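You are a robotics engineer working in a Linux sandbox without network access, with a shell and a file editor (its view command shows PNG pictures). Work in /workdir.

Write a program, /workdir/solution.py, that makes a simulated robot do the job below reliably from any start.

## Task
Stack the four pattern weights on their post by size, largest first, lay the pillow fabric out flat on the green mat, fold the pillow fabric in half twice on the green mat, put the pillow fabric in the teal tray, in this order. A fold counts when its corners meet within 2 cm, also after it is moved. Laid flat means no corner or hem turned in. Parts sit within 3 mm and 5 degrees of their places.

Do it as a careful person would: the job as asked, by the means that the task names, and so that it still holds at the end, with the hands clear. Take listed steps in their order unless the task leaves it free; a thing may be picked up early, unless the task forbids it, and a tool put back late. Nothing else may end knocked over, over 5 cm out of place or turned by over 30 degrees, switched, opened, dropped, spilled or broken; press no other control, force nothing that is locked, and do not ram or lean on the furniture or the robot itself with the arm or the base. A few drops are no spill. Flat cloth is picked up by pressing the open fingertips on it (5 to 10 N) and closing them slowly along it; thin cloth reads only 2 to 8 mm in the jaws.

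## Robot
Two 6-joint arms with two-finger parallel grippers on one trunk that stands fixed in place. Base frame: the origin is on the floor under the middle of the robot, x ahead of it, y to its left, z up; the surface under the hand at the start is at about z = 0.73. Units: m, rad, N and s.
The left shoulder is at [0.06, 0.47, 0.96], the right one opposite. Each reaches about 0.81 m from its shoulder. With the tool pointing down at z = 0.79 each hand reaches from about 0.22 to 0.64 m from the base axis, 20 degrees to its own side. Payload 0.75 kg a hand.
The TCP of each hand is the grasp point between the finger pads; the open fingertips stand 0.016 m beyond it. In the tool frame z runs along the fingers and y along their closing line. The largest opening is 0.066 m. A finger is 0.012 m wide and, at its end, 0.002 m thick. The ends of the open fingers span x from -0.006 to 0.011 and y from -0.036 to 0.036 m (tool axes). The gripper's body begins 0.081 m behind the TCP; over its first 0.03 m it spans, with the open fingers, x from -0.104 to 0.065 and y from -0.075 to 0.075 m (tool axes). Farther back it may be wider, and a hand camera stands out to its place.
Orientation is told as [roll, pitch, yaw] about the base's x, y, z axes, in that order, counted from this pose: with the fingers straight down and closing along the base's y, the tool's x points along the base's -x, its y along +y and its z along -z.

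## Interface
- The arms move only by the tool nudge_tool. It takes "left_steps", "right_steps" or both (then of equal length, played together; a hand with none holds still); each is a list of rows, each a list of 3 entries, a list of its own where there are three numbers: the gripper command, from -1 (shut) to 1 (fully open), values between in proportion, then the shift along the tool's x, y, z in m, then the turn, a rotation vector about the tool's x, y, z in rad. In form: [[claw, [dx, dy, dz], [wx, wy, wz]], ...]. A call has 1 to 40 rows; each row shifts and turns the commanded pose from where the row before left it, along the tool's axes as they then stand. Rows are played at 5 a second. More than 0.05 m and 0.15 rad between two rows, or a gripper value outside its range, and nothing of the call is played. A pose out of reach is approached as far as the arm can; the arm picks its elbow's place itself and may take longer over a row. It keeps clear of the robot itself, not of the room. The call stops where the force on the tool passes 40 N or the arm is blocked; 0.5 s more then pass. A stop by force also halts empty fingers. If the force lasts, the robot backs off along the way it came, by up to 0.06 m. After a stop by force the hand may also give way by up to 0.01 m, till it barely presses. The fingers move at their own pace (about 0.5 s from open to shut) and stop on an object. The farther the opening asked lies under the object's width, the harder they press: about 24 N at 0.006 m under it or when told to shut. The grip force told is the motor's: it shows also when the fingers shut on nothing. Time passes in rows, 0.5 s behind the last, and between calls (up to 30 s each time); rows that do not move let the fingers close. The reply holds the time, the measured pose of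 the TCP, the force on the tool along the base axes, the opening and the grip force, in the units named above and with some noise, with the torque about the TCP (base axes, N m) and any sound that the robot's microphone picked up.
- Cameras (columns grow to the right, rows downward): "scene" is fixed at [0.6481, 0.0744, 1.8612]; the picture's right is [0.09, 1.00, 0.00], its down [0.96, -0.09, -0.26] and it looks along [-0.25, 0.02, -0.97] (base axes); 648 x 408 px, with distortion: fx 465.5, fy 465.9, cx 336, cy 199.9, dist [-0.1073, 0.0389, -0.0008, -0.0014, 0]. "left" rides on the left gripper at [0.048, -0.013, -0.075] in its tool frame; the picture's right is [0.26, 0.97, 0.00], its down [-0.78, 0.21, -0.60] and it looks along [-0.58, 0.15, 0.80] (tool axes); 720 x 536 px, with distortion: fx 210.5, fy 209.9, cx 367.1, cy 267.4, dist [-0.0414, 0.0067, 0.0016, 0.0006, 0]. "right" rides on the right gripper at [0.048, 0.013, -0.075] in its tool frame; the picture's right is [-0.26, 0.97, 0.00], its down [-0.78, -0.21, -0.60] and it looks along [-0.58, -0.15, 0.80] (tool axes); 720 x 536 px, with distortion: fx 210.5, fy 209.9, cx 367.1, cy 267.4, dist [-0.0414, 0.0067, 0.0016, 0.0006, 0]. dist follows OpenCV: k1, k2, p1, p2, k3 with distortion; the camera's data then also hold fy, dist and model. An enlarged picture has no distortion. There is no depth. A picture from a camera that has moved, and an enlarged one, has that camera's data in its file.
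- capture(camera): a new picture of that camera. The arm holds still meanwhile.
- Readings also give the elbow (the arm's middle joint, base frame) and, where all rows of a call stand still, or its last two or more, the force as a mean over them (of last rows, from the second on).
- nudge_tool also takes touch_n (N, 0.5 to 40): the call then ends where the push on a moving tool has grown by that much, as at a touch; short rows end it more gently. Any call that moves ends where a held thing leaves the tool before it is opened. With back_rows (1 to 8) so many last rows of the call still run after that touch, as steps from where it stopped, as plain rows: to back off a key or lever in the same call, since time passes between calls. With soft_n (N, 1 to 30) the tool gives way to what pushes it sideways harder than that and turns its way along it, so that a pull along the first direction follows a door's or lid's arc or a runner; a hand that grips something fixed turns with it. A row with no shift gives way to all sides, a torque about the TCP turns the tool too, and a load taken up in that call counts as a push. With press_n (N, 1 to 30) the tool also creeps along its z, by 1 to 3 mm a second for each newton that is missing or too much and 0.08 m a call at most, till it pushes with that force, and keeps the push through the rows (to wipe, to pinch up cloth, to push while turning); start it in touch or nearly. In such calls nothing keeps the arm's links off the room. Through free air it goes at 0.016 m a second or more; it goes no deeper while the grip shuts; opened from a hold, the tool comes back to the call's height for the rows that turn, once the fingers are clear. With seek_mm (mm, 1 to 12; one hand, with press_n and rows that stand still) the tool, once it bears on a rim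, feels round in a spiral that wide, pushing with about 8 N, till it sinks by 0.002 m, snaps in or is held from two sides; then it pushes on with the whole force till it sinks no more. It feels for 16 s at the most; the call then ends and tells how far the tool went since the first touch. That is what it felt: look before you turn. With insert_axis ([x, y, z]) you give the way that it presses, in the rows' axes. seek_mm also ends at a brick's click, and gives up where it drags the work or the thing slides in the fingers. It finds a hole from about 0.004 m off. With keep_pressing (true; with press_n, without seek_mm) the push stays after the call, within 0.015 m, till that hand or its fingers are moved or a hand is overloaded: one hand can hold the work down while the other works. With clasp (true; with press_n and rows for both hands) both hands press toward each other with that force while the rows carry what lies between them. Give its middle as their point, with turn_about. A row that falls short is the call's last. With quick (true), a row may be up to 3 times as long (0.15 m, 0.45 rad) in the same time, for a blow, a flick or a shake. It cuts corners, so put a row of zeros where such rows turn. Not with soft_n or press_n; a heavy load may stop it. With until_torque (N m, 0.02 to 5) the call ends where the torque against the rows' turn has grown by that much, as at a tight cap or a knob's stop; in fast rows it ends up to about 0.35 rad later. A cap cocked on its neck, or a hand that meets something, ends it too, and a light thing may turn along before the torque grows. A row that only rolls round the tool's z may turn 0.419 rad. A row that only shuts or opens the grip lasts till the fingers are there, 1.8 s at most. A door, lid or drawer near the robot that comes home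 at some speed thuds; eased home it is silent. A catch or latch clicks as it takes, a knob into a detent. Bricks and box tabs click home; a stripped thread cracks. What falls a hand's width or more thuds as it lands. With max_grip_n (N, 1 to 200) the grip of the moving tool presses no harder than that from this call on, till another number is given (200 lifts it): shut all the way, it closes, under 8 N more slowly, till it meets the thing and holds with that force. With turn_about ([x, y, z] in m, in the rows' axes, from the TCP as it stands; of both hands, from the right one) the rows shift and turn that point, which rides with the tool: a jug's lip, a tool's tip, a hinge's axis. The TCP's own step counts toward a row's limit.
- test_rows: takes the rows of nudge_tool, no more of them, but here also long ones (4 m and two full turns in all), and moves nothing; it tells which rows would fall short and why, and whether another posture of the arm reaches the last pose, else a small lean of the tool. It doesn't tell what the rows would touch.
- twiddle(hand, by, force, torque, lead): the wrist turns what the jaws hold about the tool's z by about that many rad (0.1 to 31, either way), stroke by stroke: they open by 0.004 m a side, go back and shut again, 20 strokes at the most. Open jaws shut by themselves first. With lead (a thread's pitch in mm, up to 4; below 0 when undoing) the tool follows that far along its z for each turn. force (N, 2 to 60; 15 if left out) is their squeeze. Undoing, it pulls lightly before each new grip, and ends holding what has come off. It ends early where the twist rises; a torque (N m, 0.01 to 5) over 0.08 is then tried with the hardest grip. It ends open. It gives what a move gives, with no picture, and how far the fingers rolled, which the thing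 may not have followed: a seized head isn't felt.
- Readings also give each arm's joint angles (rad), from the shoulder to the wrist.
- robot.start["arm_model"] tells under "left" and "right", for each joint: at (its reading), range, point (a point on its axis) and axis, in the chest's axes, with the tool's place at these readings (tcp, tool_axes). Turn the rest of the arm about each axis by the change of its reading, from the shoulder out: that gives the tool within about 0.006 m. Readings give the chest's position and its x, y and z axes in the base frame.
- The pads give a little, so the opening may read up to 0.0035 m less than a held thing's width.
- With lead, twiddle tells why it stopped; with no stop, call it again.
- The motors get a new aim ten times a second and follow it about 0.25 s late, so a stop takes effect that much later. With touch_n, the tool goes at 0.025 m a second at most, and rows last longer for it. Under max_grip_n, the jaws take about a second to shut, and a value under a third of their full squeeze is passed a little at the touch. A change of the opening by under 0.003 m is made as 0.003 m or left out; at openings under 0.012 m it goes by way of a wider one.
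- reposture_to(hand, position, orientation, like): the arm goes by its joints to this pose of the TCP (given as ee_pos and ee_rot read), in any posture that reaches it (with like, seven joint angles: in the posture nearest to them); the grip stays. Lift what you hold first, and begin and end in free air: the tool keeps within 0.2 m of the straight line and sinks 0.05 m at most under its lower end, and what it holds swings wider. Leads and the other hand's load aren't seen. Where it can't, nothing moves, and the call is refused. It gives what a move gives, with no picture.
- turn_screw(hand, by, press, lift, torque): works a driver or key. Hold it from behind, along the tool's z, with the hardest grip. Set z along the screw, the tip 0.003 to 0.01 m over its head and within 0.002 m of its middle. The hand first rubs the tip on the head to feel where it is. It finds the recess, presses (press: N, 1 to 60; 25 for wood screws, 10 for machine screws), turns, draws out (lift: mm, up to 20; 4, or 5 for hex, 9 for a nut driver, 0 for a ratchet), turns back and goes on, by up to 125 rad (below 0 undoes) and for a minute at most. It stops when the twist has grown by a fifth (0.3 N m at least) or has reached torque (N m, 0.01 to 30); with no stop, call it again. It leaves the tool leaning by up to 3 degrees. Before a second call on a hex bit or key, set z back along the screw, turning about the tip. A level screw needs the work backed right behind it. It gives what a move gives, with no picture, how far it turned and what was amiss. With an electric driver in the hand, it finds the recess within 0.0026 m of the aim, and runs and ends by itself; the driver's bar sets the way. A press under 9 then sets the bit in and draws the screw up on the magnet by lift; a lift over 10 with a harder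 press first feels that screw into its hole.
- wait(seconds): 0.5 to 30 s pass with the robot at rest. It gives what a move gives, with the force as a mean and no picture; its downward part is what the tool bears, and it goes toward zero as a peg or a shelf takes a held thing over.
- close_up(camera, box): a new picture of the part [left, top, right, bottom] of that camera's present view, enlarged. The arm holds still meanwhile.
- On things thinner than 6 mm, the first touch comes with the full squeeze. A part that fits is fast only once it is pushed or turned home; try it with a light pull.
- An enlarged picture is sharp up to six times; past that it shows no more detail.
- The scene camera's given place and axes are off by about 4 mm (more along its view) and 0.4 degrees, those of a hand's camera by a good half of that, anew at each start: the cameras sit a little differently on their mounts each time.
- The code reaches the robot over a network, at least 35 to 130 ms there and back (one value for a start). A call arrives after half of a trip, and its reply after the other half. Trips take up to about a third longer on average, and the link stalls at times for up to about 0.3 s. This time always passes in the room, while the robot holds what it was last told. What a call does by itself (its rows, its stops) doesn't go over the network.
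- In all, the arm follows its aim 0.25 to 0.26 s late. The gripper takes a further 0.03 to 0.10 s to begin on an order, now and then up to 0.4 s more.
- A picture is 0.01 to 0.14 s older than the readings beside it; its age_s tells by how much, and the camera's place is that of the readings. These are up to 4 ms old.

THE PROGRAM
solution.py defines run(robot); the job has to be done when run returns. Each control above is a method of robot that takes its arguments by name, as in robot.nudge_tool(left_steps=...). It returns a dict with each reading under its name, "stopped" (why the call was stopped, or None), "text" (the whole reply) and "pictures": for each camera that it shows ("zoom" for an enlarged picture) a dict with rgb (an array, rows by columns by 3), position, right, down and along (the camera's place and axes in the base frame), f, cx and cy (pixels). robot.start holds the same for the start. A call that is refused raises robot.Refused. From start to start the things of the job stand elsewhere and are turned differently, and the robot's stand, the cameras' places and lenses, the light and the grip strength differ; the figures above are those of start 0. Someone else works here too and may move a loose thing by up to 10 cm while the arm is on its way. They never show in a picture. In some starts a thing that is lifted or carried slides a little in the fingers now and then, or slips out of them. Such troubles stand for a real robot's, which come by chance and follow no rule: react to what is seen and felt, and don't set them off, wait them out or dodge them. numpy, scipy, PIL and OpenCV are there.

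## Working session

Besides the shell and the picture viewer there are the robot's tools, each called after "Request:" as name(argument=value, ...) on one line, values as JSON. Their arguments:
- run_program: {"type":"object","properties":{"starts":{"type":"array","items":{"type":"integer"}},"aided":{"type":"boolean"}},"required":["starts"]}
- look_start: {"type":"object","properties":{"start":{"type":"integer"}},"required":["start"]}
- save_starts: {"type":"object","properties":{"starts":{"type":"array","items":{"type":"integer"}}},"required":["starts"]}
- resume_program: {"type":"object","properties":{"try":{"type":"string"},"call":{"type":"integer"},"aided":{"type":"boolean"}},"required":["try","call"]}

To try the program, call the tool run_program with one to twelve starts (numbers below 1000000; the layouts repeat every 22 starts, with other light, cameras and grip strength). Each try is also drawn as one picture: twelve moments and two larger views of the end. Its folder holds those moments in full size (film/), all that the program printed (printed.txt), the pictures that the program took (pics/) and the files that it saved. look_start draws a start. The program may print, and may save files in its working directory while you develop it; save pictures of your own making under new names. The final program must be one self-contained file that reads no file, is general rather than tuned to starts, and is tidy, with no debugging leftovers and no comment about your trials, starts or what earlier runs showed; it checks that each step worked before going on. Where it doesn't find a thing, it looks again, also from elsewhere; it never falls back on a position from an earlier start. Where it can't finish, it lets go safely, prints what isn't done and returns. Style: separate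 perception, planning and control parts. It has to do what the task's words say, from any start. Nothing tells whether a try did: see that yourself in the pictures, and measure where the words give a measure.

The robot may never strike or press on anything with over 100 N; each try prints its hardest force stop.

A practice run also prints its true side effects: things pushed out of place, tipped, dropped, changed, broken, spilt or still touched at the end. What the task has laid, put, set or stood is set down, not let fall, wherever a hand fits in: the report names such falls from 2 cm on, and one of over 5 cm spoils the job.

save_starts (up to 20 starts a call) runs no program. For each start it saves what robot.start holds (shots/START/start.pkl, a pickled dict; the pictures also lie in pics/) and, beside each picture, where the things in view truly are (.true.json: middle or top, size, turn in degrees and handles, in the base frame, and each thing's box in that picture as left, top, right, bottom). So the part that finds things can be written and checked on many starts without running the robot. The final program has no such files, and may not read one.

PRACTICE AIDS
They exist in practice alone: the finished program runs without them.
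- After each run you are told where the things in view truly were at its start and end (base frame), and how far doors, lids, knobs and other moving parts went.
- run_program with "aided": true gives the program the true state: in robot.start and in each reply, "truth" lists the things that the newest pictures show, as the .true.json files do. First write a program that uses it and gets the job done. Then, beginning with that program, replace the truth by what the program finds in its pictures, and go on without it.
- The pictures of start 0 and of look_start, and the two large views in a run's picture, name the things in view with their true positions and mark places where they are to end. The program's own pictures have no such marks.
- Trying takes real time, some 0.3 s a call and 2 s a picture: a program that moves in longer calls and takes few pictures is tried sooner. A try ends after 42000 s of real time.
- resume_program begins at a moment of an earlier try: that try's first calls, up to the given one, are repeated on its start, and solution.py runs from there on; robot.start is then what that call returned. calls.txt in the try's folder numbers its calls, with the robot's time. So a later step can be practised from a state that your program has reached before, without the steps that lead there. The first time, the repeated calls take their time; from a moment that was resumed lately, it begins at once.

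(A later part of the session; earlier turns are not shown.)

Request:
run_program(starts=[264,265,266,267,268,269,270,271,272,273,274,275], aided=true)

```text
start 264: the program ran to its end; ended at 1505 s after 994 calls; force stops 0; side effects: none; picture: runs/171_start264/film.png
truly, at the start (base frame, m): weight post middle [0.554, -0.252, 0.772], turned 93.0 degrees; large pattern weight middle [0.424, -0.294, 0.744], turned -69.0 degrees; medium pattern weight middle [0.313, -0.263, 0.744], turned -69.0 degrees; small pattern weight middle [0.332, -0.328, 0.744], turned -79.0 degrees; tiny pattern weight middle [0.396, -0.222, 0.744], turned -69.0 degrees; pillow fabric middle [0.685, 0.479, 0.753], its own corners [[0.739, 0.59, 0.745], [0.573, 0.54, 0.739], [0.615, 0.371, 0.739], [0.809, 0.431, 0.747]], 27% lying open; green mat top [0.475, 0.075, 0.73], turned 90.0 degrees; fabric tray top [0.39, 0.48, 0.734], turned -93.0 degrees; pattern weight tray middle [0.369, -0.283, 0.736], turned -69.0 degrees; teal tray middle [0.39, 0.48, 0.75], turned -93.0 degrees
truly, at the end (base frame, m): weight post middle [0.554, -0.252, 0.772], turned 93.0 degrees; large pattern weight middle [0.424, -0.294, 0.744], turned -69.0 degrees; medium pattern weight middle [0.313, -0.263, 0.744], turned -69.0 degrees; small pattern weight middle [0.332, -0.328, 0.744], turned -79.0 degrees; tiny pattern weight middle [0.396, -0.222, 0.744], turned -69.0 degrees; pillow fabric middle [0.394, 0.469, 0.738], its own corners [[0.323, 0.36, 0.735], [0.324, 0.369, 0.742], [0.312, 0.371, 0.74], [0.327, 0.368, 0.734]], 26% lying open; green mat top [0.475, 0.075, 0.73], turned 90.0 degrees; fabric tray top [0.39, 0.48, 0.734], turned -93.0 degrees; teal tray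 middle [0.39, 0.48, 0.75], turned -93.0 degrees; remnant basket middle [0.687, 0.476, 0.76], turned -74.0 degrees; pattern weight tray middle [0.369, -0.283, 0.736], turned -69.0 degrees

start 265: the program ran to its end; ended at 1245 s after 776 calls; force stops 0; side effects: pillow fabric is still touched; picture: runs/171_start265/film.png
truly, at the start (base frame, m): weight post middle [0.565, -0.33, 0.772], turned -36.0 degrees; large pattern weight middle [0.406, -0.416, 0.744], turned -94.0 degrees; medium pattern weight middle [0.318, -0.342, 0.744], turned -94.0 degrees; small pattern weight middle [0.331, -0.428, 0.744], turned -92.0 degrees; tiny pattern weight middle [0.412, -0.34, 0.744], turned -94.0 degrees; pillow fabric middle [0.647, 0.384, 0.753], its own corners [[0.762, 0.43, 0.745], [0.605, 0.505, 0.739], [0.523, 0.352, 0.739], [0.706, 0.266, 0.747]], 28% lying open; green mat top [0.475, -0.025, 0.73], turned 90.0 degrees; fabric tray top [0.37, 0.328, 0.734], turned -85.0 degrees; pattern weight tray middle [0.362, -0.383, 0.736], turned -94.0 degrees; teal tray middle [0.37, 0.328, 0.75], turned -85.0 degrees
truly, at the end (base frame, m): weight post middle [0.565, -0.33, 0.772], turned -36.0 degrees; large pattern weight middle [0.406, -0.416, 0.744], turned -94.0 degrees; medium pattern weight middle [0.318, -0.342, 0.744], turned -94.0 degrees; small pattern weight middle [0.331, -0.428, 0.744], turned -92.0 degrees; tiny pattern weight middle [0.412, -0.34, 0.744], turned -94.0 degrees; pillow fabric middle [0.462, 0.016, 0.733], its own corners [[0.327, -0.227, 0.734], [0.704, -0.015, 0.733], [0.523, 0.226, 0.731], [0.42, 0.024, 0.731]], 78% lying open; green mat top [0.475, -0.025, 0.73], turned 90.0 degrees; fabric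 tray top [0.371, 0.328, 0.734], turned -85.0 degrees; teal tray middle [0.371, 0.328, 0.75], turned -85.0 degrees; pattern weight tray middle [0.362, -0.383, 0.736], turned -94.0 degrees; remnant basket middle [0.647, 0.381, 0.76], turned -117.0 degrees

start 266: the program ran to its end; ended at 1251 s after 806 calls; force stops 0; side effects: none; picture: runs/171_start266/film.png
truly, at the start (base frame, m): weight post middle [0.533, -0.404, 0.772], turned 109.0 degrees; large pattern weight middle [0.398, -0.451, 0.744], turned -98.0 degrees; medium pattern weight middle [0.315, -0.371, 0.744], turned -98.0 degrees; small pattern weight middle [0.305, -0.449, 0.744], turned -98.0 degrees; tiny pattern weight middle [0.409, -0.375, 0.744], turned -98.0 degrees; pillow fabric middle [0.696, 0.342, 0.753], its own corners [[0.748, 0.454, 0.745], [0.583, 0.402, 0.739], [0.628, 0.234, 0.739], [0.82, 0.296, 0.747]], 27% lying open; green mat top [0.475, -0.025, 0.73], turned 90.0 degrees; fabric tray top [0.383, 0.321, 0.734], turned -81.0 degrees; pattern weight tray middle [0.356, -0.415, 0.736], turned -98.0 degrees; teal tray middle [0.383, 0.321, 0.75], turned -81.0 degrees
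truly, at the end (base frame, m): weight post middle [0.533, -0.404, 0.772], turned 109.0 degrees; large pattern weight middle [0.398, -0.451, 0.744], turned -98.0 degrees; medium pattern weight middle [0.315, -0.371, 0.744], turned -98.0 degrees; small pattern weight middle [0.305, -0.449, 0.744], turned -98.0 degrees; tiny pattern weight middle [0.409, -0.375, 0.744], turned -98.0 degrees; pillow fabric middle [0.43, -0.026, 0.737], its own corners [[0.377, -0.143, 0.734], [0.376, -0.066, 0.737], [0.385, -0.036, 0.736], [0.378, -0.129, 0.731]], 25% lying open; green mat top [0.475, -0.025, 0.73], turned 90.0 degrees; fabric tray top [0.383, 0.321, 0.734], turned -81.0 degrees; teal tray middle [0.383, 0.321, 0.75], turned -81.0 degrees; pattern weight tray middle [0.356, -0.415, 0.736], turned -98.0 degrees

start 267: the program ran to its end; ended at 1337 s after 872 calls; force stops 0; side effects: none; picture: runs/171_start267/film.png
truly, at the start (base frame, m): weight post middle [0.569, -0.28, 0.772], turned -178.0 degrees; large pattern weight middle [0.437, -0.343, 0.744], turned -105.0 degrees; medium pattern weight middle [0.364, -0.253, 0.744], turned -105.0 degrees; small pattern weight middle [0.331, -0.317, 0.744], turned -63.0 degrees; tiny pattern weight middle [0.457, -0.268, 0.744], turned -105.0 degrees; pillow fabric middle [0.679, 0.483, 0.753], its own corners [[0.743, 0.588, 0.745], [0.573, 0.554, 0.739], [0.6, 0.382, 0.739], [0.798, 0.423, 0.747]], 28% lying open; green mat top [0.475, 0.075, 0.73], turned 90.0 degrees; fabric tray top [0.384, 0.413, 0.734], turned -91.0 degrees; pattern weight tray middle [0.399, -0.302, 0.736], turned -105.0 degrees; teal tray middle [0.384, 0.413, 0.75], turned -91.0 degrees
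truly, at the end (base frame, m): weight post middle [0.569, -0.28, 0.772], turned -178.0 degrees; large pattern weight middle [0.437, -0.343, 0.744], turned -105.0 degrees; medium pattern weight middle [0.364, -0.253, 0.744], turned -105.0 degrees; small pattern weight middle [0.331, -0.317, 0.744], turned -63.0 degrees; tiny pattern weight middle [0.457, -0.268, 0.744], turned -105.0 degrees; pillow fabric middle [0.506, 0.118, 0.733], its own corners [[0.392, 0.294, 0.731], [0.323, -0.051, 0.731], [0.624, -0.115, 0.732], [0.649, 0.29, 0.731]], 89% lying open; green mat top [0.475, 0.075, 0.73], turned 90.0 degrees; fabric tray top [0.385, 0.426, 0.734], turned -94.0 degrees; pattern weight tray middle [0.399, -0.302, 0.736], turned -105.0 degrees; teal tray middle [0.385, 0.426, 0.75], turned -94.0 degrees
  c /= stddev[:, None]
  c /= stddev[None, :]

start 268: the program ran to its end; ended at 1358 s after 882 calls; force stops 0; side effects: none; picture: runs/171_start268/film.png
truly, at the start (base frame, m): weight post middle [0.562, -0.352, 0.772], turned 2.0 degrees; large pattern weight middle [0.422, -0.427, 0.744], turned 68.0 degrees; medium pattern weight middle [0.327, -0.363, 0.744], turned -77.0 degrees; small pattern weight middle [0.344, -0.439, 0.744], turned -77.0 degrees; tiny pattern weight middle [0.415, -0.334, 0.744], turned -77.0 degrees; pillow fabric middle [0.63, 0.399, 0.753], its own corners [[0.716, 0.488, 0.745], [0.543, 0.493, 0.739], [0.53, 0.319, 0.739], [0.733, 0.315, 0.747]], 27% lying open; green mat top [0.475, -0.025, 0.73], turned 90.0 degrees; fabric tray top [0.368, 0.356, 0.734], turned -88.0 degrees; teal tray middle [0.368, 0.356, 0.75], turned -88.0 degrees; pattern weight tray middle [0.38, -0.39, 0.736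], turned -77.0 degrees; remnant basket middle [0.631, 0.396, 0.76], turned -93.0 degrees
truly, at the end (base frame, m): weight post middle [0.562, -0.352, 0.772], turned 2.0 degrees; large pattern weight middle [0.422, -0.427, 0.744], turned 68.0 degrees; medium pattern weight middle [0.327, -0.363, 0.744], turned -77.0 degrees; small pattern weight middle [0.344, -0.439, 0.744], turned -77.0 degrees; tiny pattern weight middle [0.415, -0.334, 0.744], turned -77.0 degrees; pillow fabric middle [0.434, -0.067, 0.733], its own corners [[0.456, 0.173, 0.739], [0.552, -0.244, 0.744], [0.53, -0.278, 0.731], [0.462, 0.155, 0.734]], 52% lying open; green mat top [0.475, -0.025, 0.73], turned 90.0 degrees; fabric tray top [0.368, 0.356, 0.734], turned -88.0 degrees; teal tray middle [0.368, 0.356, 0.75], turned -88.0 degrees; pattern weight tray middle [0.38, -0.39, 0.736], turned -77.0 degrees

start 269: the program ran to its end; ended at 519 s after 354 calls; force stops 0; side effects: none; picture: runs/171_start269/film.png
truly, at the start (base frame, m): weight post middle [0.574, -0.277, 0.772], turned -60.0 degrees; large pattern weight middle [0.427, -0.377, 0.744], turned -82.0 degrees; medium pattern weight middle [0.344, -0.328, 0.744], turned -149.0 degrees; small pattern weight middle [0.337, -0.4, 0.744], turned -82.0 degrees; tiny pattern weight middle [0.419, -0.289, 0.744], turned 31.0 degrees; pillow fabric middle [0.681, 0.433, 0.753], its own corners [[0.752, 0.534, 0.745], [0.58, 0.512, 0.739], [0.595, 0.338, 0.739], [0.795, 0.366, 0.747]], 27% lying open; green mat top [0.475, 0.025, 0.73], turned 90.0 degrees; fabric tray top [0.385, 0.411, 0.734], turned -86.0 degrees; pattern weight tray middle [0.377, -0.354, 0.736], turned -82.0 degrees
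truly, at the end (base frame, m): weight post middle [0.574, -0.277, 0.772], turned -60.0 degrees; large pattern weight middle [0.427, -0.377, 0.744], turned -82.0 degrees; medium pattern weight middle [0.344, -0.328, 0.744], turned -149.0 degrees; small pattern weight middle [0.337, -0.4, 0.744], turned -82.0 degrees; tiny pattern weight middle [0.419, -0.289, 0.744], turned 31.0 degrees; pillow fabric middle [0.393, 0.413, 0.738], its own corners [[0.329, 0.307, 0.743], [0.337, 0.299, 0.736], [0.334, 0.294, 0.738], [0.333, 0.312, 0.737]], 27% lying open; green mat top [0.475, 0.025, 0.73], turned 90.0 degrees; fabric tray top [0.385, 0.411, 0.734], turned -86.0 degrees; teal tray middle [0.385, 0.411, 0.75], turned -86.0 degrees; remnant basket middle [0.682, 0.431, 0.76], turned -84.0 degrees; pattern weight tray middle [0.377, -0.354, 0.736], turned -82.0 degrees

start 270: the program ran to its end; ended at 514 s after 341 calls; force stops 0; side effects: none; picture: runs/171_start270/film.png
truly, at the start (base frame, m): weight post middle [0.544, -0.309, 0.772], turned -153.0 degrees; large pattern weight middle [0.416, -0.442, 0.744], turned -94.0 degrees; medium pattern weight middle [0.328, -0.368, 0.744], turned -94.0 degrees; small pattern weight middle [0.325, -0.454, 0.744], turned -151.0 degrees; tiny pattern weight middle [0.421, -0.365, 0.744], turned -94.0 degrees; pillow fabric middle [0.656, 0.328, 0.753], its own corners [[0.773, 0.368, 0.745], [0.621, 0.451, 0.739], [0.53, 0.303, 0.739], [0.709, 0.207, 0.747]], 27% lying open; green mat top [0.475, -0.025, 0.73], turned 90.0 degrees; fabric tray top [0.366, 0.381, 0.734], turned -96.0 degrees; pattern weight tray middle [0.371, -0.409, 0.736], turned -94.0 degrees; teal tray middle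 [0.366, 0.381, 0.75], turned -96.0 degrees
truly, at the end (base frame, m): weight post middle [0.544, -0.309, 0.772], turned -153.0 degrees; large pattern weight middle [0.416, -0.442, 0.744], turned -94.0 degrees; medium pattern weight middle [0.328, -0.368, 0.744], turned -94.0 degrees; small pattern weight middle [0.325, -0.454, 0.744], turned -151.0 degrees; tiny pattern weight middle [0.421, -0.365, 0.744], turned -94.0 degrees; pillow fabric middle [0.377, 0.372, 0.738], its own corners [[0.299, 0.271, 0.739], [0.299, 0.277, 0.735], [0.296, 0.268, 0.735], [0.299, 0.27, 0.738]], 26% lying open; green mat top [0.475, -0.025, 0.73], turned 90.0 degrees; fabric tray top [0.366, 0.381, 0.734], turned -96.0 degrees; teal tray middle [0.366, 0.381, 0.75], turned -96.0 degrees; remnant basket middle [0.655, 0.325, 0.76], turned -120.0 degrees; pattern weight tray middle [0.371, -0.409, 0.736], turned -94.0 degrees

start 271: the program ran to its end; ended at 644 s after 418 calls; force stops 0; side effects: none; picture: runs/171_start271/film.png
truly, at the start (base frame, m): weight post middle [0.573, -0.366, 0.772], turned 131.0 degrees; large pattern weight middle [0.403, -0.447, 0.744], turned -94.0 degrees; medium pattern weight middle [0.324, -0.37, 0.744], turned 111.0 degrees; small pattern weight middle [0.326, -0.443, 0.744], turned 1.0 degrees; tiny pattern weight middle [0.408, -0.37, 0.744], turned -94.0 degrees; pillow fabric middle [0.649, 0.318, 0.753], its own corners [[0.746, 0.395, 0.745], [0.574, 0.422, 0.739], [0.54, 0.251, 0.739], [0.74, 0.222, 0.747]], 27% lying open; green mat top [0.475, -0.025, 0.73], turned 90.0 degrees; fabric tray top [0.393, 0.366, 0.734], turned -94.0 degrees; pattern weight tray middle [0.358, -0.414, 0.736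], turned -94.0 degrees; teal tray middle [0.393, 0.366, 0.75], turned -94.0 degrees
truly, at the end (base frame, m): weight post middle [0.573, -0.366, 0.772], turned 131.0 degrees; large pattern weight middle [0.403, -0.447, 0.744], turned -94.0 degrees; medium pattern weight middle [0.324, -0.37, 0.744], turned 111.0 degrees; small pattern weight middle [0.326, -0.443, 0.744], turned 1.0 degrees; tiny pattern weight middle [0.408, -0.37, 0.744], turned -94.0 degrees; pillow fabric middle [0.397, 0.36, 0.738], its own corners [[0.321, 0.267, 0.744], [0.324, 0.252, 0.737], [0.319, 0.25, 0.738], [0.319, 0.271, 0.736]], 28% lying open; green mat top [0.475, -0.025, 0.73], turned 90.0 degrees; fabric tray top [0.393, 0.367, 0.734], turned -93.0 degrees; teal tray middle [0.393, 0.367, 0.75], turned -93.0 degrees; remnant basket middle [0.65, 0.315, 0.76], turned -100.0 degrees; pattern weight tray middle [0.358, -0.414, 0.736], turned -94.0 degrees

start 272: the program ran to its end; ended at 1368 s after 886 calls; force stops 1, the hardest at 40 N; side effects: none; picture: runs/171_start272/film.png
truly, at the start (base frame, m): weight post middle [0.56, -0.364, 0.772], turned -36.0 degrees; large pattern weight middle [0.422, -0.431, 0.744], turned -90.0 degrees; medium pattern weight middle [0.329, -0.364, 0.744], turned -90.0 degrees; small pattern weight middle [0.329, -0.442, 0.744], turned -90.0 degrees; tiny pattern weight middle [0.407, -0.353, 0.744], turned -172.0 degrees; pillow fabric middle [0.647, 0.311, 0.753], its own corners [[0.718, 0.412, 0.745], [0.546, 0.39, 0.739], [0.56, 0.217, 0.739], [0.761, 0.244, 0.747]], 28% lying open; green mat top [0.475, -0.025, 0.73], turned 90.0 degrees; fabric tray top [0.398, 0.363, 0.734], turned -87.0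 degrees; teal tray middle [0.398, 0.363, 0.75], turned -87.0 degrees; pattern weight tray middle [0.375, -0.401, 0.736], turned -90.0 degrees
truly, at the end (base frame, m): weight post middle [0.61, -0.42, 0.772], turned -37.0 degrees; large pattern weight middle [0.422, -0.431, 0.744], turned -90.0 degrees; medium pattern weight middle [0.329, -0.364, 0.744], turned -90.0 degrees; small pattern weight middle [0.329, -0.442, 0.744], turned -90.0 degrees; tiny pattern weight middle [0.407, -0.353, 0.744], turned -172.0 degrees; pillow fabric middle [0.476, -0.032, 0.732], its own corners [[0.351, -0.273, 0.732], [0.29, 0.153, 0.731], [0.593, 0.202, 0.731], [0.655, -0.221, 0.731]], 98% lying open; green mat top [0.475, -0.025, 0.73], turned 90.0 degrees; fabric tray top [0.398, 0.363, 0.734], turned -87.0 degrees; pattern weight tray middle [0.375, -0.401, 0.736], turned -90.0 degrees; teal tray middle [0.398, 0.363, 0.75], turned -87.0 degrees

start 273: the program ran to its end; ended at 354 s after 248 calls; force stops 0; side effects: pillow fabric is still touched; picture: runs/171_start273/film.png
truly, at the start (base frame, m): weight post middle [0.588, -0.411, 0.772], turned -172.0 degrees; large pattern weight middle [0.381, -0.424, 0.744], turned 70.0 degrees; medium pattern weight middle [0.339, -0.336, 0.744], turned -109.0 degrees; small pattern weight middle [0.313, -0.41, 0.744], turned -109.0 degrees; tiny pattern weight middle [0.429, -0.358, 0.744], turned -109.0 degrees; pillow fabric middle [0.633, 0.353, 0.753], its own corners [[0.741, 0.412, 0.745], [0.577, 0.468, 0.739], [0.514, 0.306, 0.739], [0.706, 0.242, 0.747]], 27% lying open; green mat top [0.475, -0.025, 0.73], turned 90.0 degrees; fabric tray top [0.367, 0.395, 0.734], turned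 -91.0 degrees; pattern weight tray middle [0.37, -0.387, 0.736], turned -109.0 degrees
truly, at the end (base frame, m): weight post middle [0.588, -0.411, 0.772], turned -172.0 degrees; large pattern weight middle [0.381, -0.424, 0.744], turned 70.0 degrees; medium pattern weight middle [0.339, -0.336, 0.744], turned -109.0 degrees; small pattern weight middle [0.313, -0.41, 0.744], turned -109.0 degrees; tiny pattern weight middle [0.429, -0.358, 0.744], turned -109.0 degrees; pillow fabric middle [0.353, -0.031, 0.734], its own corners [[0.291, -0.129, 0.747], [0.294, -0.132, 0.731], [0.29, -0.146, 0.731], [0.297, -0.152, 0.738]], 28% lying open; green mat top [0.475, -0.025, 0.73], turned 90.0 degrees; fabric tray top [0.367, 0.395, 0.734], turned -91.0 degrees; pattern weight tray middle [0.37, -0.387, 0.736], turned -109.0 degrees; teal tray middle [0.367, 0.395, 0.75], turned -91.0 degrees

start 274: the program ran to its end; ended at 1242 s after 842 calls; force stops 0; side effects: pillow fabric is still touched; picture: runs/171_start274/film.png
truly, at the start (base frame, m): weight post middle [0.583, -0.274, 0.772], turned 79.0 degrees; large pattern weight middle [0.467, -0.388, 0.744], turned -84.0 degrees; medium pattern weight middle [0.367, -0.329, 0.744], turned -84.0 degrees; small pattern weight middle [0.375, -0.407, 0.744], turned -84.0 degrees; tiny pattern weight middle [0.477, -0.314, 0.744], turned 145.0 degrees; pillow fabric middle [0.664, 0.413, 0.753], its own corners [[0.736, 0.513, 0.745], [0.564, 0.493, 0.739], [0.577, 0.319, 0.739], [0.778, 0.345, 0.747]], 27% lying open; green mat top [0.525, 0.025, 0.73], turned 90.0 degrees; fabric tray top [0.407, 0.382, 0.734], turned -88.0 degrees; teal tray middle [0.407, 0.382, 0.75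], turned -88.0 degrees
truly, at the end (base frame, m): weight post middle [0.583, -0.274, 0.772], turned 79.0 degrees; large pattern weight middle [0.467, -0.388, 0.744], turned -84.0 degrees; medium pattern weight middle [0.367, -0.329, 0.744], turned -84.0 degrees; small pattern weight middle [0.375, -0.407, 0.744], turned -84.0 degrees; tiny pattern weight middle [0.477, -0.314, 0.744], turned 145.0 degrees; pillow fabric middle [0.447, 0.019, 0.742], its own corners [[0.391, -0.041, 0.73], [0.639, 0.16, 0.739], [0.37, 0.186, 0.735], [0.442, -0.172, 0.74]], 52% lying open; green mat top [0.525, 0.025, 0.73], turned 90.0 degrees; fabric tray top [0.407, 0.382, 0.734], turned -88.0 degrees; teal tray middle [0.407, 0.382, 0.75], turned -88.0 degrees; remnant basket middle [0.665, 0.41, 0.76], turned -84.0 degrees; pattern weight tray middle [0.417, -0.363, 0.736], turned -84.0 degrees

start 275: the program ran to its end; ended at 1267 s after 877 calls; force stops 0; side effects: pillow fabric is still touched; picture: runs/171_start275/film.png
truly, at the start (base frame, m): weight post middle [0.55, -0.311, 0.772], turned -159.0 degrees; large pattern weight middle [0.385, -0.442, 0.744], turned -89.0 degrees; medium pattern weight middle [0.291, -0.376, 0.744], turned -89.0 degrees; small pattern weight middle [0.277, -0.453, 0.744], turned -16.0 degrees; tiny pattern weight middle [0.394, -0.366, 0.744], turned 1.0 degrees; pillow fabric middle [0.659, 0.388, 0.753], its own corners [[0.718, 0.496, 0.745], [0.55, 0.454, 0.739], [0.584, 0.283, 0.739], [0.78, 0.334, 0.747]], 27% lying open; green mat top [0.475, -0.025, 0.73], turned 90.0 degrees; fabric tray top [0.379, 0.34, 0.734], turned -80.0 degrees; teal tray middle [0.379, 0.34, 0.75], turned -80.0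 degrees; pattern weight tray middle [0.337, -0.413, 0.736], turned -89.0 degrees
truly, at the end (base frame, m): weight post middle [0.55, -0.311, 0.772], turned -159.0 degrees; large pattern weight middle [0.385, -0.442, 0.744], turned -89.0 degrees; medium pattern weight middle [0.291, -0.376, 0.744], turned -89.0 degrees; tiny pattern weight middle [0.394, -0.366, 0.744], turned 1.0 degrees; pillow fabric middle [0.577, 0.008, 0.747], its own corners [[0.577, 0.206, 0.748], [0.486, -0.009, 0.732], [0.606, -0.201, 0.854], [0.476, 0.032, 0.731]], 39% lying open; green mat top [0.475, -0.025, 0.73], turned 90.0 degrees; fabric tray top [0.379, 0.34, 0.734], turned -80.0 degrees; pattern weight tray middle [0.337, -0.413, 0.736], turned -89.0 degrees; teal tray middle [0.379, 0.34, 0.75], turned -80.0 degrees
```

```bash
cd /workdir; tail -30 runs/171_start273/printed.txt; tail -15 runs/171_start273/log.txt | cut -c1-300; echo; cat runs/171_start267/printed.txt | tail -8 | cut -c1-300
```

```text
[235 338s 1133r] NOTE fit 0.95 [ 5.5 -0.2  0.7 -0.   0.2]
[235 338s 1133r] NOTE gap 27 [22,-2,16] true 26 [[25,-3,17],[21,0,1],[8,-5,1],[1,0,8]]
[238 344s 1140r]    >> nudge_tool ["left hand out of reach, approached as far as the arm can: row 2 (row 2: the arm would meet the robot's body; short by 0.006 m and 0.017 rad)"]
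[238 344s 1140r] STOP None
[241 348s 1157r]    right [ 0.2904 -0.0436  0.7342] err [1.8 0.7 3.5] [ 0.4 -0.2 -0.4] F [-1.4, -4.5, 10.2] o 0.0065 q [0.96 0.67 1.72 0.36 0.58 0.54]
[243 350s 1170r]    >> nudge_tool ["left hand out of reach, approached as far as the arm can: row 1 (row 1: the arm would meet the robot's body; short by 0.025 m and 0.0 rad)"]
[243 350s 1170r] STOP None
[244 351s 1174r]    >> nudge_tool ["left hand out of reach, approached as far as the arm can: row 1 (row 1: the arm would meet the robot's body; short by 0.049 m and 0.105 rad)"]
[244 351s 1174r] STOP None
[246 352s 1181r]    >> nudge_tool ["left hand out of reach, approached as far as the arm can: row 1 (row 1: the arm would meet the robot's body; short by 0.049 m and 0.105 rad)"]
[246 352s 1181r] STOP None
[248 354s 1189r]    >> nudge_tool ["left hand out of reach, approached as far as the arm can: row 1 (row 1: the arm would meet the robot's body; short by 0.048 m and 0.105 rad)"]
[248 354s 1189r] STOP None
[248 354s 1189r] NOTE FAILED an arm is held up
[248 354s 1189r] end

numpy/lib/_function_base_impl.py:3065: RuntimeWarning: invalid value encountered in divide
  c /= stddev[:, None]
numpy/lib/_function_base_impl.py:3066: RuntimeWarning: invalid value encountered in divide
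  c /= stddev[None, :]
```

```bash
cd /workdir; for s in 264 265 266 267 268 269 270 271 272 273 274 275; do echo "== $s"; grep -E "NOTE (FLAT|MISHAP|FAILED|DONE|gap|layers|relay)|force on the tool" runs/171_start$s/log.txt | cut -c1-170; done
```

```text
== 264
[39 35s 64r] NOTE relay None
[136 191s 623r] NOTE FLAT 191 -1.0
[207 310s 1068r] NOTE MISHAP the packet's corners do not lie open on each other
[211 314s 1076r] NOTE relay None
[402 600s 2231r] NOTE FLAT 600 1.0
[480 729s 2620r] NOTE gap 25 [2,4,6] true 22 [[2,2,7],[18,-11,1],[0,-1,1],[-1,0,2]]
[500 755s 2659r] NOTE gap 28 [0,1,8] true 26 [[-1,1,7],[20,-13,1],[7,-5,5],[3,-5,5]]
[500 755s 2659r] NOTE MISHAP the fabric's corners do not meet
[504 760s 2666r] NOTE relay None
[653 988s 3350r] NOTE FLAT 988 -1.0
[733 1119s 3684r] NOTE gap 42 [38,-15,10] true 41 [[1,-2,1],[9,5,10],[39,-12,11],[10,3,1]]
[749 1143s 3736r] NOTE gap 26 [16,-11,18] true 21 [[0,-2,1],[5,5,10],[15,-9,14],[10,2,1]]
[765 1167s 3770r] NOTE gap 23 [13,-10,17] true 20 [[0,-1,1],[6,4,10],[14,-8,14],[11,2,1]]
[781 1190s 3809r] NOTE gap 22 [12,-10,16] true 20 [[0,-1,1],[5,4,10],[13,-8,14],[10,2,1]]
[798 1214s 3855r] NOTE gap 18 [13,-11,7] true 17 [[0,-1,1],[6,5,10],[13,-9,3],[11,3,1]]
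[822 1251s 3951r] NOTE gap 17 [13,-11,0] true 17 [[0,-1,1],[7,5,10],[12,-10,4],[11,3,1]]
[838 1275s 3986r] NOTE gap 18 [10,-11,10] true 15 [[0,-2,1],[6,4,10],[10,-10,5],[11,3,1]]
[854 1296s 4019r] NOTE gap 19 [10,-11,12] true 15 [[1,-1,1],[7,5,10],[10,-9,5],[12,3,1]]
[870 1318s 4051r] NOTE gap 18 [10,-11,11] true 15 [[0,-1,1],[6,4,10],[10,-9,5],[11,3,1]]
[894 1353s 4150r] NOTE gap 18 [10,-11,11] true 15 [[0,0,1],[7,4,10],[10,-10,5],[11,3,1]]
[910 1376s 4185r] NOTE gap 18 [10,-12,10] true 16 [[0,-1,1],[6,4,10],[10,-11,5],[11,2,1]]
[926 1399s 4220r] NOTE gap 17 [10,-12,9] true 15 [[0,-1,1],[6,4,10],[10,-10,5],[11,3,1]]
[942 1423s 4255r] NOTE gap 17 [10,-12,8] true 15 [[0,-1,1],[6,4,10],[10,-10,5],[11,3,1]]
[966 1465s 4366r] NOTE gap 20 [13,-10,17] true 16 [[0,-2,5],[9,2,14],[11,-10,11],[7,2,5]]
[980 1485s 4421r] NOTE gap 17 [13,-11,8] true 16 [[0,-1,5],[7,1,13],[11,-11,10],[7,2,5]]
[994 1505s 4475r] NOTE gap 18 [12,-12,8] true 16 [[-1,-2,5],[8,-1,12],[10,-13,10],[7,2,4]]
[994 1505s 4475r] NOTE DONE 1505
== 265
[39 36s 69r] NOTE relay None
[126 187s 667r] NOTE FLAT 187 1.0
[182 279s 1007r] NOTE MISHAP the strip's end has fallen beyond the other one
[186 282s 1014r] NOTE relay None
[250 384s 1481r] NOTE relay -1
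[321 499s 1811r] NOTE FLAT 499 1.0
[393 624s 2139r] NOTE gap 20 [18,5,7] true 18 [[0,0,4],[4,9,4],[16,5,9],[18,1,1]]
[409 649s 2180r] NOTE gap 17 [14,6,10] true 18 [[0,-1,4],[4,10,4],[13,5,12],[18,1,1]]
[425 673s 2220r] NOTE gap 20 [15,5,14] true 17 [[0,0,3],[4,10,4],[13,5,12],[17,1,1]]
[441 700s 2269r] NOTE gap 21 [15,4,15] true 18 [[-1,-1,4],[3,8,4],[14,3,13],[17,-1,1]]
[455 724s 2319r] NOTE gap 17 [14,5,9] true 20 [[0,-1,2],[5,9,3],[15,5,10],[20,1,1]]
[478 763s 2424r] NOTE gap 18 [13,5,12] true 19 [[-1,0,3],[3,10,4],[14,6,11],[19,1,1]]
[494 790s 2470r] NOTE gap 19 [14,5,13] true 19 [[0,-1,3],[4,9,4],[14,5,11],[19,1,1]]
[510 818s 2517r] NOTE gap 18 [14,5,11] true 20 [[0,-1,3],[3,10,4],[13,6,10],[19,2,1]]
[526 845s 2567r] NOTE gap 19 [14,5,12] true 20 [[-1,-1,3],[3,10,4],[13,5,11],[19,2,1]]
[549 884s 2668r] NOTE gap 21 [14,5,15] true 20 [[-1,-1,3],[3,9,4],[13,5,10],[18,1,1]]
[565 912s 2710r] NOTE gap 17 [13,6,10] true 19 [[0,-1,4],[3,10,4],[13,6,10],[18,2,1]]
[581 939s 2752r] NOTE gap 17 [13,5,11] true 20 [[-1,-1,3],[3,9,4],[12,5,10],[18,1,1]]
[597 966s 2793r] NOTE gap 19 [13,5,14] true 20 [[-1,-1,3],[3,9,4],[12,5,10],[19,1,1]]
[621 1008s 2927r] NOTE gap 20 [16,1,17] true 17 [[0,0,9],[7,8,9],[16,2,15],[13,2,5]]
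[636 1029s 2990r] NOTE gap 19 [16,1,14] true 18 [[0,0,9],[6,9,9],[17,2,12],[13,2,5]]
[654 1054s 3056r] NOTE gap 19 [19,-2,9] true 20 [[0,0,10],[6,6,9],[19,-3,12],[13,2,5]]
[654 1054s 3056r] NOTE MISHAP the fabric's corners have parted in the tray
[658 1057s 3062r] NOTE relay None
[776 1244s 3633r] NOTE FAILED time
== 266
[39 36s 72r] NOTE relay None
[119 174s 607r] NOTE relay 1
[193 292s 945r] NOTE FLAT 292 -1.0
[274 425s 1441r] NOTE gap 22 [18,2,13] true 25 [[20,-1,16],[7,1,1],[-1,-2,1],[10,-1,4]]
[290 451s 1501r] NOTE gap 16 [8,6,13] true 18 [[9,4,16],[9,1,1],[0,-2,1],[12,-3,4]]
[306 476s 1553r] NOTE gap 13 [8,6,9] true 19 [[10,4,16],[8,1,1],[0,-1,1],[12,-3,4]]
[320 496s 1612r] NOTE gap 38 [19,7,33] true 42 [[21,9,37],[9,2,1],[0,-1,2],[29,-3,2]]
[335 519s 1666r] NOTE gap 22 [5,8,21] true 33 [[8,10,30],[9,2,1],[0,-1,1],[22,0,2]]
[349 539s 1721r] NOTE gap 15 [9,8,10] true 27 [[10,7,17],[9,2,1],[0,-1,2],[27,-1,2]]
[373 577s 1853r] NOTE gap 16 [10,8,11] true 24 [[11,7,17],[9,2,1],[0,-1,1],[24,1,2]]
[388 601s 1894r] NOTE gap 14 [11,6,8] true 24 [[13,5,15],[9,3,1],[1,-1,1],[25,0,2]]
[404 624s 1936r] NOTE gap 27 [11,6,24] true 25 [[10,5,15],[9,2,1],[-1,-1,1],[24,0,2]]
[420 647s 1975r] NOTE gap 12 [8,6,9] true 23 [[8,4,15],[9,2,1],[0,-2,1],[23,-1,2]]
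[444 683s 2097r] NOTE gap 13 [9,7,8] true 22 [[10,6,15],[8,3,1],[0,-1,1],[22,0,2]]
[460 707s 2137r] NOTE gap 14 [10,5,9] true 22 [[11,4,14],[9,2,1],[0,-1,1],[22,-2,2]]
[475 729s 2175r] NOTE gap 13 [10,5,8] true 23 [[11,4,15],[8,2,1],[-1,-2,1],[23,-2,2]]
[499 773s 2319r] NOTE gap 20 [19,-3,10] true 21 [[19,-4,13],[3,3,5],[-1,-1,6],[19,-6,6]]
[517 798s 2394r] NOTE gap 18 [17,-3,9] true 20 [[18,-4,9],[4,4,5],[0,-1,7],[19,-5,6]]
[531 818s 2448r] NOTE gap 19 [17,-5,12] true 21 [[17,-6,8],[3,4,5],[-1,0,6],[20,-5,6]]
[531 818s 2448r] NOTE MISHAP the fabric's corners have parted in the tray
[535 822s 2455r] NOTE relay None
[676 1042s 3093r] NOTE relay -1
[726 1118s 3258r] NOTE FLAT 1118 -1.0
[802 1245s 3597r] NOTE MISHAP the packet's corners do not lie open on each other
[806 1249s 3605r] NOTE FAILED time
== 267
[39 34s 68r] NOTE relay None
[173 246s 738r] NOTE FLAT 246 -1.0
[192 275s 867r] NOTE MISHAP the fabric's corners do not meet
[196 278s 873r] NOTE relay None
[203 291s 912r] NOTE layers
[210 296s 936r] NOTE relay None
[217 309s 989r] NOTE layers
[224 315s 1017r] NOTE relay None
[350 513s 1696r] NOTE relay -1
[402 590s 1914r] NOTE FLAT 590 1.0
[481 718s 2250r] NOTE MISHAP the packet's corners do not lie open on each other
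[485 724s 2258r] NOTE relay None
[493 736s 2297r] NOTE layers
[500 743s 2319r] NOTE relay None
[508 756s 2362r] NOTE layers
[515 762s 2386r] NOTE relay None
[696 1045s 3357r] NOTE layers
[872 1335s 4023r] NOTE FAILED time
== 268
[39 36s 69r] NOTE relay None
[137 195s 678r] NOTE relay -1
[193 283s 970r] NOTE relay 0
[222 324s 1141r] NOTE relay 1
[324 492s 1559r] NOTE FLAT 492 1.0
[395 616s 1961r] NOTE gap 20 [19,-3,8] true 23 [[1,0,1],[15,3,19],[20,-2,13],[6,2,1]]
[411 640s 2006r] NOTE gap 14 [11,0,-7] true 15 [[2,-2,1],[9,0,13],[11,0,13],[8,0,0]]
[427 664s 2048r] NOTE gap 11 [9,1,7] true 15 [[1,0,1],[8,2,13],[9,3,13],[7,2,0]]
[441 685s 2092r] NOTE gap 19 [18,-1,6] true 19 [[0,2,1],[8,4,14],[19,0,5],[7,3,0]]
[457 709s 2133r] NOTE MISHAP the packet's corners do not lie open on each other
[461 713s 2141r] NOTE relay None
[728 1120s 3042r] NOTE relay -1
[859 1323s 3414r] NOTE FLAT 1323 -1.0
[878 1353s 3512r] NOTE MISHAP the fabric's corners do not meet
[882 1356s 3518r] NOTE FAILED time
== 269
[39 33s 69r] NOTE relay None
[148 209s 750r] NOTE FLAT 209 -1.0
[220 324s 1138r] NOTE gap 41 [37,4,19] true 38 [[37,3,17],[13,4,1],[1,-1,4],[6,13,4]]
[236 348s 1199r] NOTE gap 8 [-2,6,5] true 19 [[4,5,18],[12,4,1],[0,-1,2],[4,11,3]]
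[250 367s 1245r] NOTE gap 25 [4,6,25] true 30 [[4,7,25],[12,4,1],[0,0,3],[24,11,2]]
[264 386s 1306r] NOTE gap 9 [2,4,8] true 31 [[2,4,7],[12,4,1],[0,-1,4],[29,10,3]]
[288 421s 1446r] NOTE gap 10 [2,1,9] true 22 [[1,1,12],[14,0,1],[4,-5,3],[21,3,2]]
[312 456s 1588r] NOTE gap 10 [2,1,8] true 21 [[1,0,11],[15,0,1],[4,-5,3],[20,3,2]]
[336 496s 1768r] NOTE gap 25 [21,-1,18] true 26 [[22,-2,21],[5,4,6],[0,0,8],[16,2,7]]
[354 519s 1846r] NOTE gap 16 [15,-1,11] true 18 [[13,-3,13],[4,4,6],[0,0,8],[18,1,7]]
[354 519s 1846r] NOTE DONE 519
== 270
[39 34s 66r] NOTE relay None
[131 186s 630r] NOTE relay -1
[194 277s 896r] NOTE FLAT 277 -1.0
[264 396s 1340r] NOTE gap 21 [18,3,11] true 19 [[17,2,8],[9,1,1],[0,-3,2],[1,4,3]]
[280 418s 1394r] NOTE gap 16 [4,6,15] true 10 [[4,6,6],[9,2,1],[0,-2,1],[1,4,3]]
[294 438s 1452r] NOTE gap 13 [0,6,11] true 12 [[-1,7,4],[10,3,1],[0,-2,1],[0,5,3]]
[317 473s 1582r] NOTE gap 13 [0,6,12] true 12 [[0,6,4],[10,3,1],[0,-2,1],[-1,5,3]]
[341 514s 1766r] NOTE gap 11 [3,2,15] true 9 [[3,2,9],[9,2,5],[-1,-1,5],[2,2,8]]
[341 514s 1766r] NOTE DONE 514
== 271
[39 36s 72r] NOTE relay None
[149 219s 986r] NOTE relay 1
[234 356s 1368r] NOTE FLAT 356 -1.0
[310 478s 1831r] NOTE gap 26 [21,8,13] true 27 [[24,8,13],[8,1,2],[1,-2,3],[12,1,4]]
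[325 502s 1873r] NOTE gap 20 [4,11,17] true 17 [[7,11,14],[8,2,2],[1,-1,4],[6,3,4]]
[339 524s 1918r] NOTE gap 17 [4,8,15] true 27 [[11,9,26],[8,3,2],[1,-1,3],[8,8,3]]
[363 561s 2003r] NOTE gap 22 [3,10,20] true 19 [[5,10,17],[7,3,2],[0,-1,2],[7,7,3]]
[387 602s 2125r] NOTE gap 17 [17,0,9] true 21 [[19,0,17],[2,4,8],[0,0,9],[19,-2,7]]
[401 622s 2174r] NOTE gap 17 [14,2,14] true 20 [[16,2,14],[2,5,7],[0,0,8],[20,0,6]]
[418 644s 2234r] NOTE gap 17 [15,0,13] true 21 [[17,0,14],[2,4,7],[0,-1,8],[21,-2,6]]
[418 644s 2234r] NOTE DONE 644
== 272
[39 35s 66r] NOTE relay None
[151 218s 681r] NOTE FLAT 218 -1.0
[170 249s 833r] NOTE MISHAP the fabric's corners do not meet
[174 252s 840r] NOTE relay None
[323 491s 1689r] NOTE relay 1
[423 650s 2054r] NOTE FLAT 650 1.0
[503 791s 2453r] NOTE gap 25 [14,-17,9] true 29 [[15,-17,16],[9,6,0],[0,-2,1],[3,-2,2]]
[519 817s 2499r] NOTE gap 21 [10,-14,14] true 25 [[10,-14,13],[9,8,0],[0,-1,1],[3,-2,2]]
[535 842s 2539r] NOTE gap 22 [10,-14,16] true 25 [[9,-15,13],[9,6,0],[-1,-2,1],[2,-2,2]]
[552 868s 2585r] NOTE gap 27 [11,-24,8] true 30 [[12,-24,6],[9,6,0],[0,-2,1],[5,-6,1]]
[568 894s 2623r] NOTE gap 25 [10,-21,9] true 28 [[9,-22,8],[8,6,0],[-1,-2,2],[4,-6,1]]
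[568 894s 2623r] NOTE MISHAP the fabric's corners do not meet
[572 899s 2631r] NOTE relay None
[654 1015s 3052r]    >> nudge_tool ['stopped in row 1 (left hand): the force on the tool passed its limit at 40 N (the readings are from after the stop); the commanded po
[654 1015s 3052r] STOP stopped in row 1 (left hand): the force on the tool passed its limit at 40 N (the readings are from after the stop); the commanded pose is now the 
[886 1368s 3978r] NOTE FAILED time
== 273
[39 34s 65r] NOTE relay None
[133 176s 617r] NOTE FLAT 176 -1.0
[203 292s 1025r] NOTE gap 29 [25,-2,15] true 29 [[29,-3,18],[22,-1,1],[9,-6,1],[2,0,8]]
[220 316s 1086r] NOTE gap 25 [22,-3,13] true 26 [[26,-2,16],[21,0,1],[9,-6,1],[2,1,8]]
[235 338s 1133r] NOTE gap 27 [22,-2,16] true 26 [[25,-3,17],[21,0,1],[8,-5,1],[1,0,8]]
[248 354s 1189r] NOTE FAILED an arm is held up
== 274
[39 34s 70r] NOTE relay None
[159 229s 697r] NOTE FLAT 229 -1.0
[241 358s 1131r] NOTE MISHAP the packet's corners do not lie open on each other
[245 362s 1139r] NOTE relay None
[253 376s 1187r] NOTE layers
[260 382s 1215r] NOTE relay None
[268 395s 1265r] NOTE layers
[275 401s 1291r] NOTE relay None
[342 497s 1763r] NOTE layers
[397 578s 2069r] NOTE layers
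[452 655s 2380r] NOTE layers
[626 914s 3038r] NOTE FLAT 914 1.0
[645 943s 3135r] NOTE MISHAP the fabric's corners do not meet
[649 946s 3140r] NOTE relay None
[769 1132s 3744r] NOTE MISHAP no corner of the fabric hangs free
[779 1146s 3761r] NOTE relay None
[842 1242s 4037r] NOTE FAILED time
== 275
[39 35s 69r] NOTE relay None
[144 210s 626r] NOTE FLAT 210 -1.0
[216 322s 1010r] NOTE MISHAP the packet's corners do not lie open on each other
[220 327s 1018r] NOTE relay None
[228 342s 1081r] NOTE layers
[235 348s 1113r] NOTE relay None
[392 560s 2103r] NOTE MISHAP no corner of the fabric hangs free
[401 574s 2143r] NOTE relay None
[494 724s 2579r] NOTE relay -1
[580 858s 2864r] NOTE relay -1
[628 927s 3051r] NOTE relay -1
[659 970s 3171r] NOTE relay None
[800 1154s 3617r] NOTE MISHAP no corner of the fabric hangs free
[809 1167s 3634r] NOTE relay None
[816 1179s 3661r] NOTE layers
[823 1185s 3679r] NOTE relay None
[873 1260s 3922r] NOTE layers
[877 1267s 3942r] NOTE FAILED time
```

```bash
cd /workdir; tail -32 runs/171_start273/log.txt | cut -c1-260; tail -22 runs/171_start273/calls.txt | cut -c1-330
```

```text
[216 309s 1079r]    seen 0.0401 Rectangle(middle=array([0.3326, 0.0293]), size=array([0.1941, 0.2308]), yaw=np.float64(0.051931528904436655))
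[216 309s 1079r] NOTE FOLD[25,[-1,12,16],[1,7,1],[-4,-6,1],[3,-12,8]]
[216 309s 1079r] NOTE size [39,13] 1.19
[220 316s 1084r] NOTE ruck 0.97 0.78
[220 316s 1086r] NOTE fit 0.95 [ 3.3 -0.1  0.7 -0.2  0.4]
[220 316s 1086r] NOTE gap 25 [22,-3,13] true 26 [[26,-2,16],[21,0,1],[9,-6,1],[2,1,8]]
[223 322s 1093r]    left [0.2415 0.0967 0.7316] err [ 1.5 -1.4  5. ] [-0.7 -0.1  0.2] F [-2.8, 6.2, 19.2] o 0.0061 q [1.04 0.54 2.04 0.43 0.29 0.59]
[225 325s 1105r]    right [ 0.2891 -0.0152  0.7344] err [1.8 1.  4. ] [ 0.3 -0.1 -0.1] F [-2.0, -4.6, 7.8] o 0.0058 q [1.   0.72 1.62 0.3  0.62 0.69]
[229 331s 1124r] post [ 0.5786 -0.4019] 0.8 ('off', [1.2, 2.3], 0.772)
[229 331s 1124r] teal tray [0.353  0.3985] 0.82 ('off', [-3.5, -3.3], 0.75)
[229 331s 1125r] basket [0.6184 0.3555] 0.73 ('off', [-4.0, -1.3], 0.76)
[229 331s 1125r] weight tray [ 0.3593 -0.3807] 0.8 ('off', [-0.1, -0.5], 0.736)
[231 331s 1128r]    fabric [[0.286, -0.101, 0.747], [0.289, -0.105, 0.731], [0.285, -0.119, 0.731], [0.291, -0.125, 0.738]] open 0.28 top 0.753 {}
[231 331s 1128r]    seen 0.0401 Rectangle(middle=array([0.3317, 0.0033]), size=array([0.1938, 0.2316]), yaw=np.float64(0.09335805244148764))
[231 331s 1128r] NOTE FOLD[26,[-2,12,17],[1,8,1],[-3,-6,1],[3,-12,8]]
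[231 331s 1128r] NOTE size [39,14] 1.19
[235 338s 1132r] NOTE ruck 0.97 0.78
[235 338s 1133r] NOTE fit 0.95 [ 5.5 -0.2  0.7 -0.   0.2]
[235 338s 1133r] NOTE gap 27 [22,-2,16] true 26 [[25,-3,17],[21,0,1],[8,-5,1],[1,0,8]]
[238 344s 1140r]    >> nudge_tool ["left hand out of reach, approached as far as the arm can: row 2 (row 2: the arm would meet the robot's body; short by 0.006 m and 0.017 rad)"]
[238 344s 1140r] STOP None
[241 348s 1157r]    right [ 0.2904 -0.0436  0.7342] err [1.8 0.7 3.5] [ 0.4 -0.2 -0.4] F [-1.4, -4.5, 10.2] o 0.0065 q [0.96 0.67 1.72 0.36 0.58 0.54]
[243 350s 1170r]    >> nudge_tool ["left hand out of reach, approached as far as the arm can: row 1 (row 1: the arm would meet the robot's body; short by 0.025 m and 0.0 rad)"]
[243 350s 1170r] STOP None
[244 351s 1174r]    >> nudge_tool ["left hand out of reach, approached as far as the arm can: row 1 (row 1: the arm would meet the robot's body; short by 0.049 m and 0.105 rad)"]
[244 351s 1174r] STOP None
[246 352s 1181r]    >> nudge_tool ["left hand out of reach, approached as far as the arm can: row 1 (row 1: the arm would meet the robot's body; short by 0.049 m and 0.105 rad)"]
[246 352s 1181r] STOP None
[248 354s 1189r]    >> nudge_tool ["left hand out of reach, approached as far as the arm can: row 1 (row 1: the arm would meet the robot's body; short by 0.048 m and 0.105 rad)"]
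[248 354s 1189r] STOP None
[248 354s 1189r] NOTE FAILED an arm is held up
[248 354s 1189r] end
227 327.9 s nudge_tool
228 331.0 s nudge_tool
229 331.1 s capture
230 332.7 s capture
231 332.9 s close_up
232 335.7 s nudge_tool
233 335.8 s close_up
234 337.6 s nudge_tool
235 337.6 s close_up
236 341.5 s nudge_tool
237 343.1 s nudge_tool
238 344.1 s nudge_tool
239 344.9 s reposture_to
240 346.6 s nudge_tool
241 347.6 s nudge_tool
242 349.2 s nudge_tool
243 350.0 s nudge_tool
244 350.8 s nudge_tool
245 351.6 s reposture_to
246 352.4 s nudge_tool
247 353.2 s reposture_to
248 354.0 s nudge_tool
```

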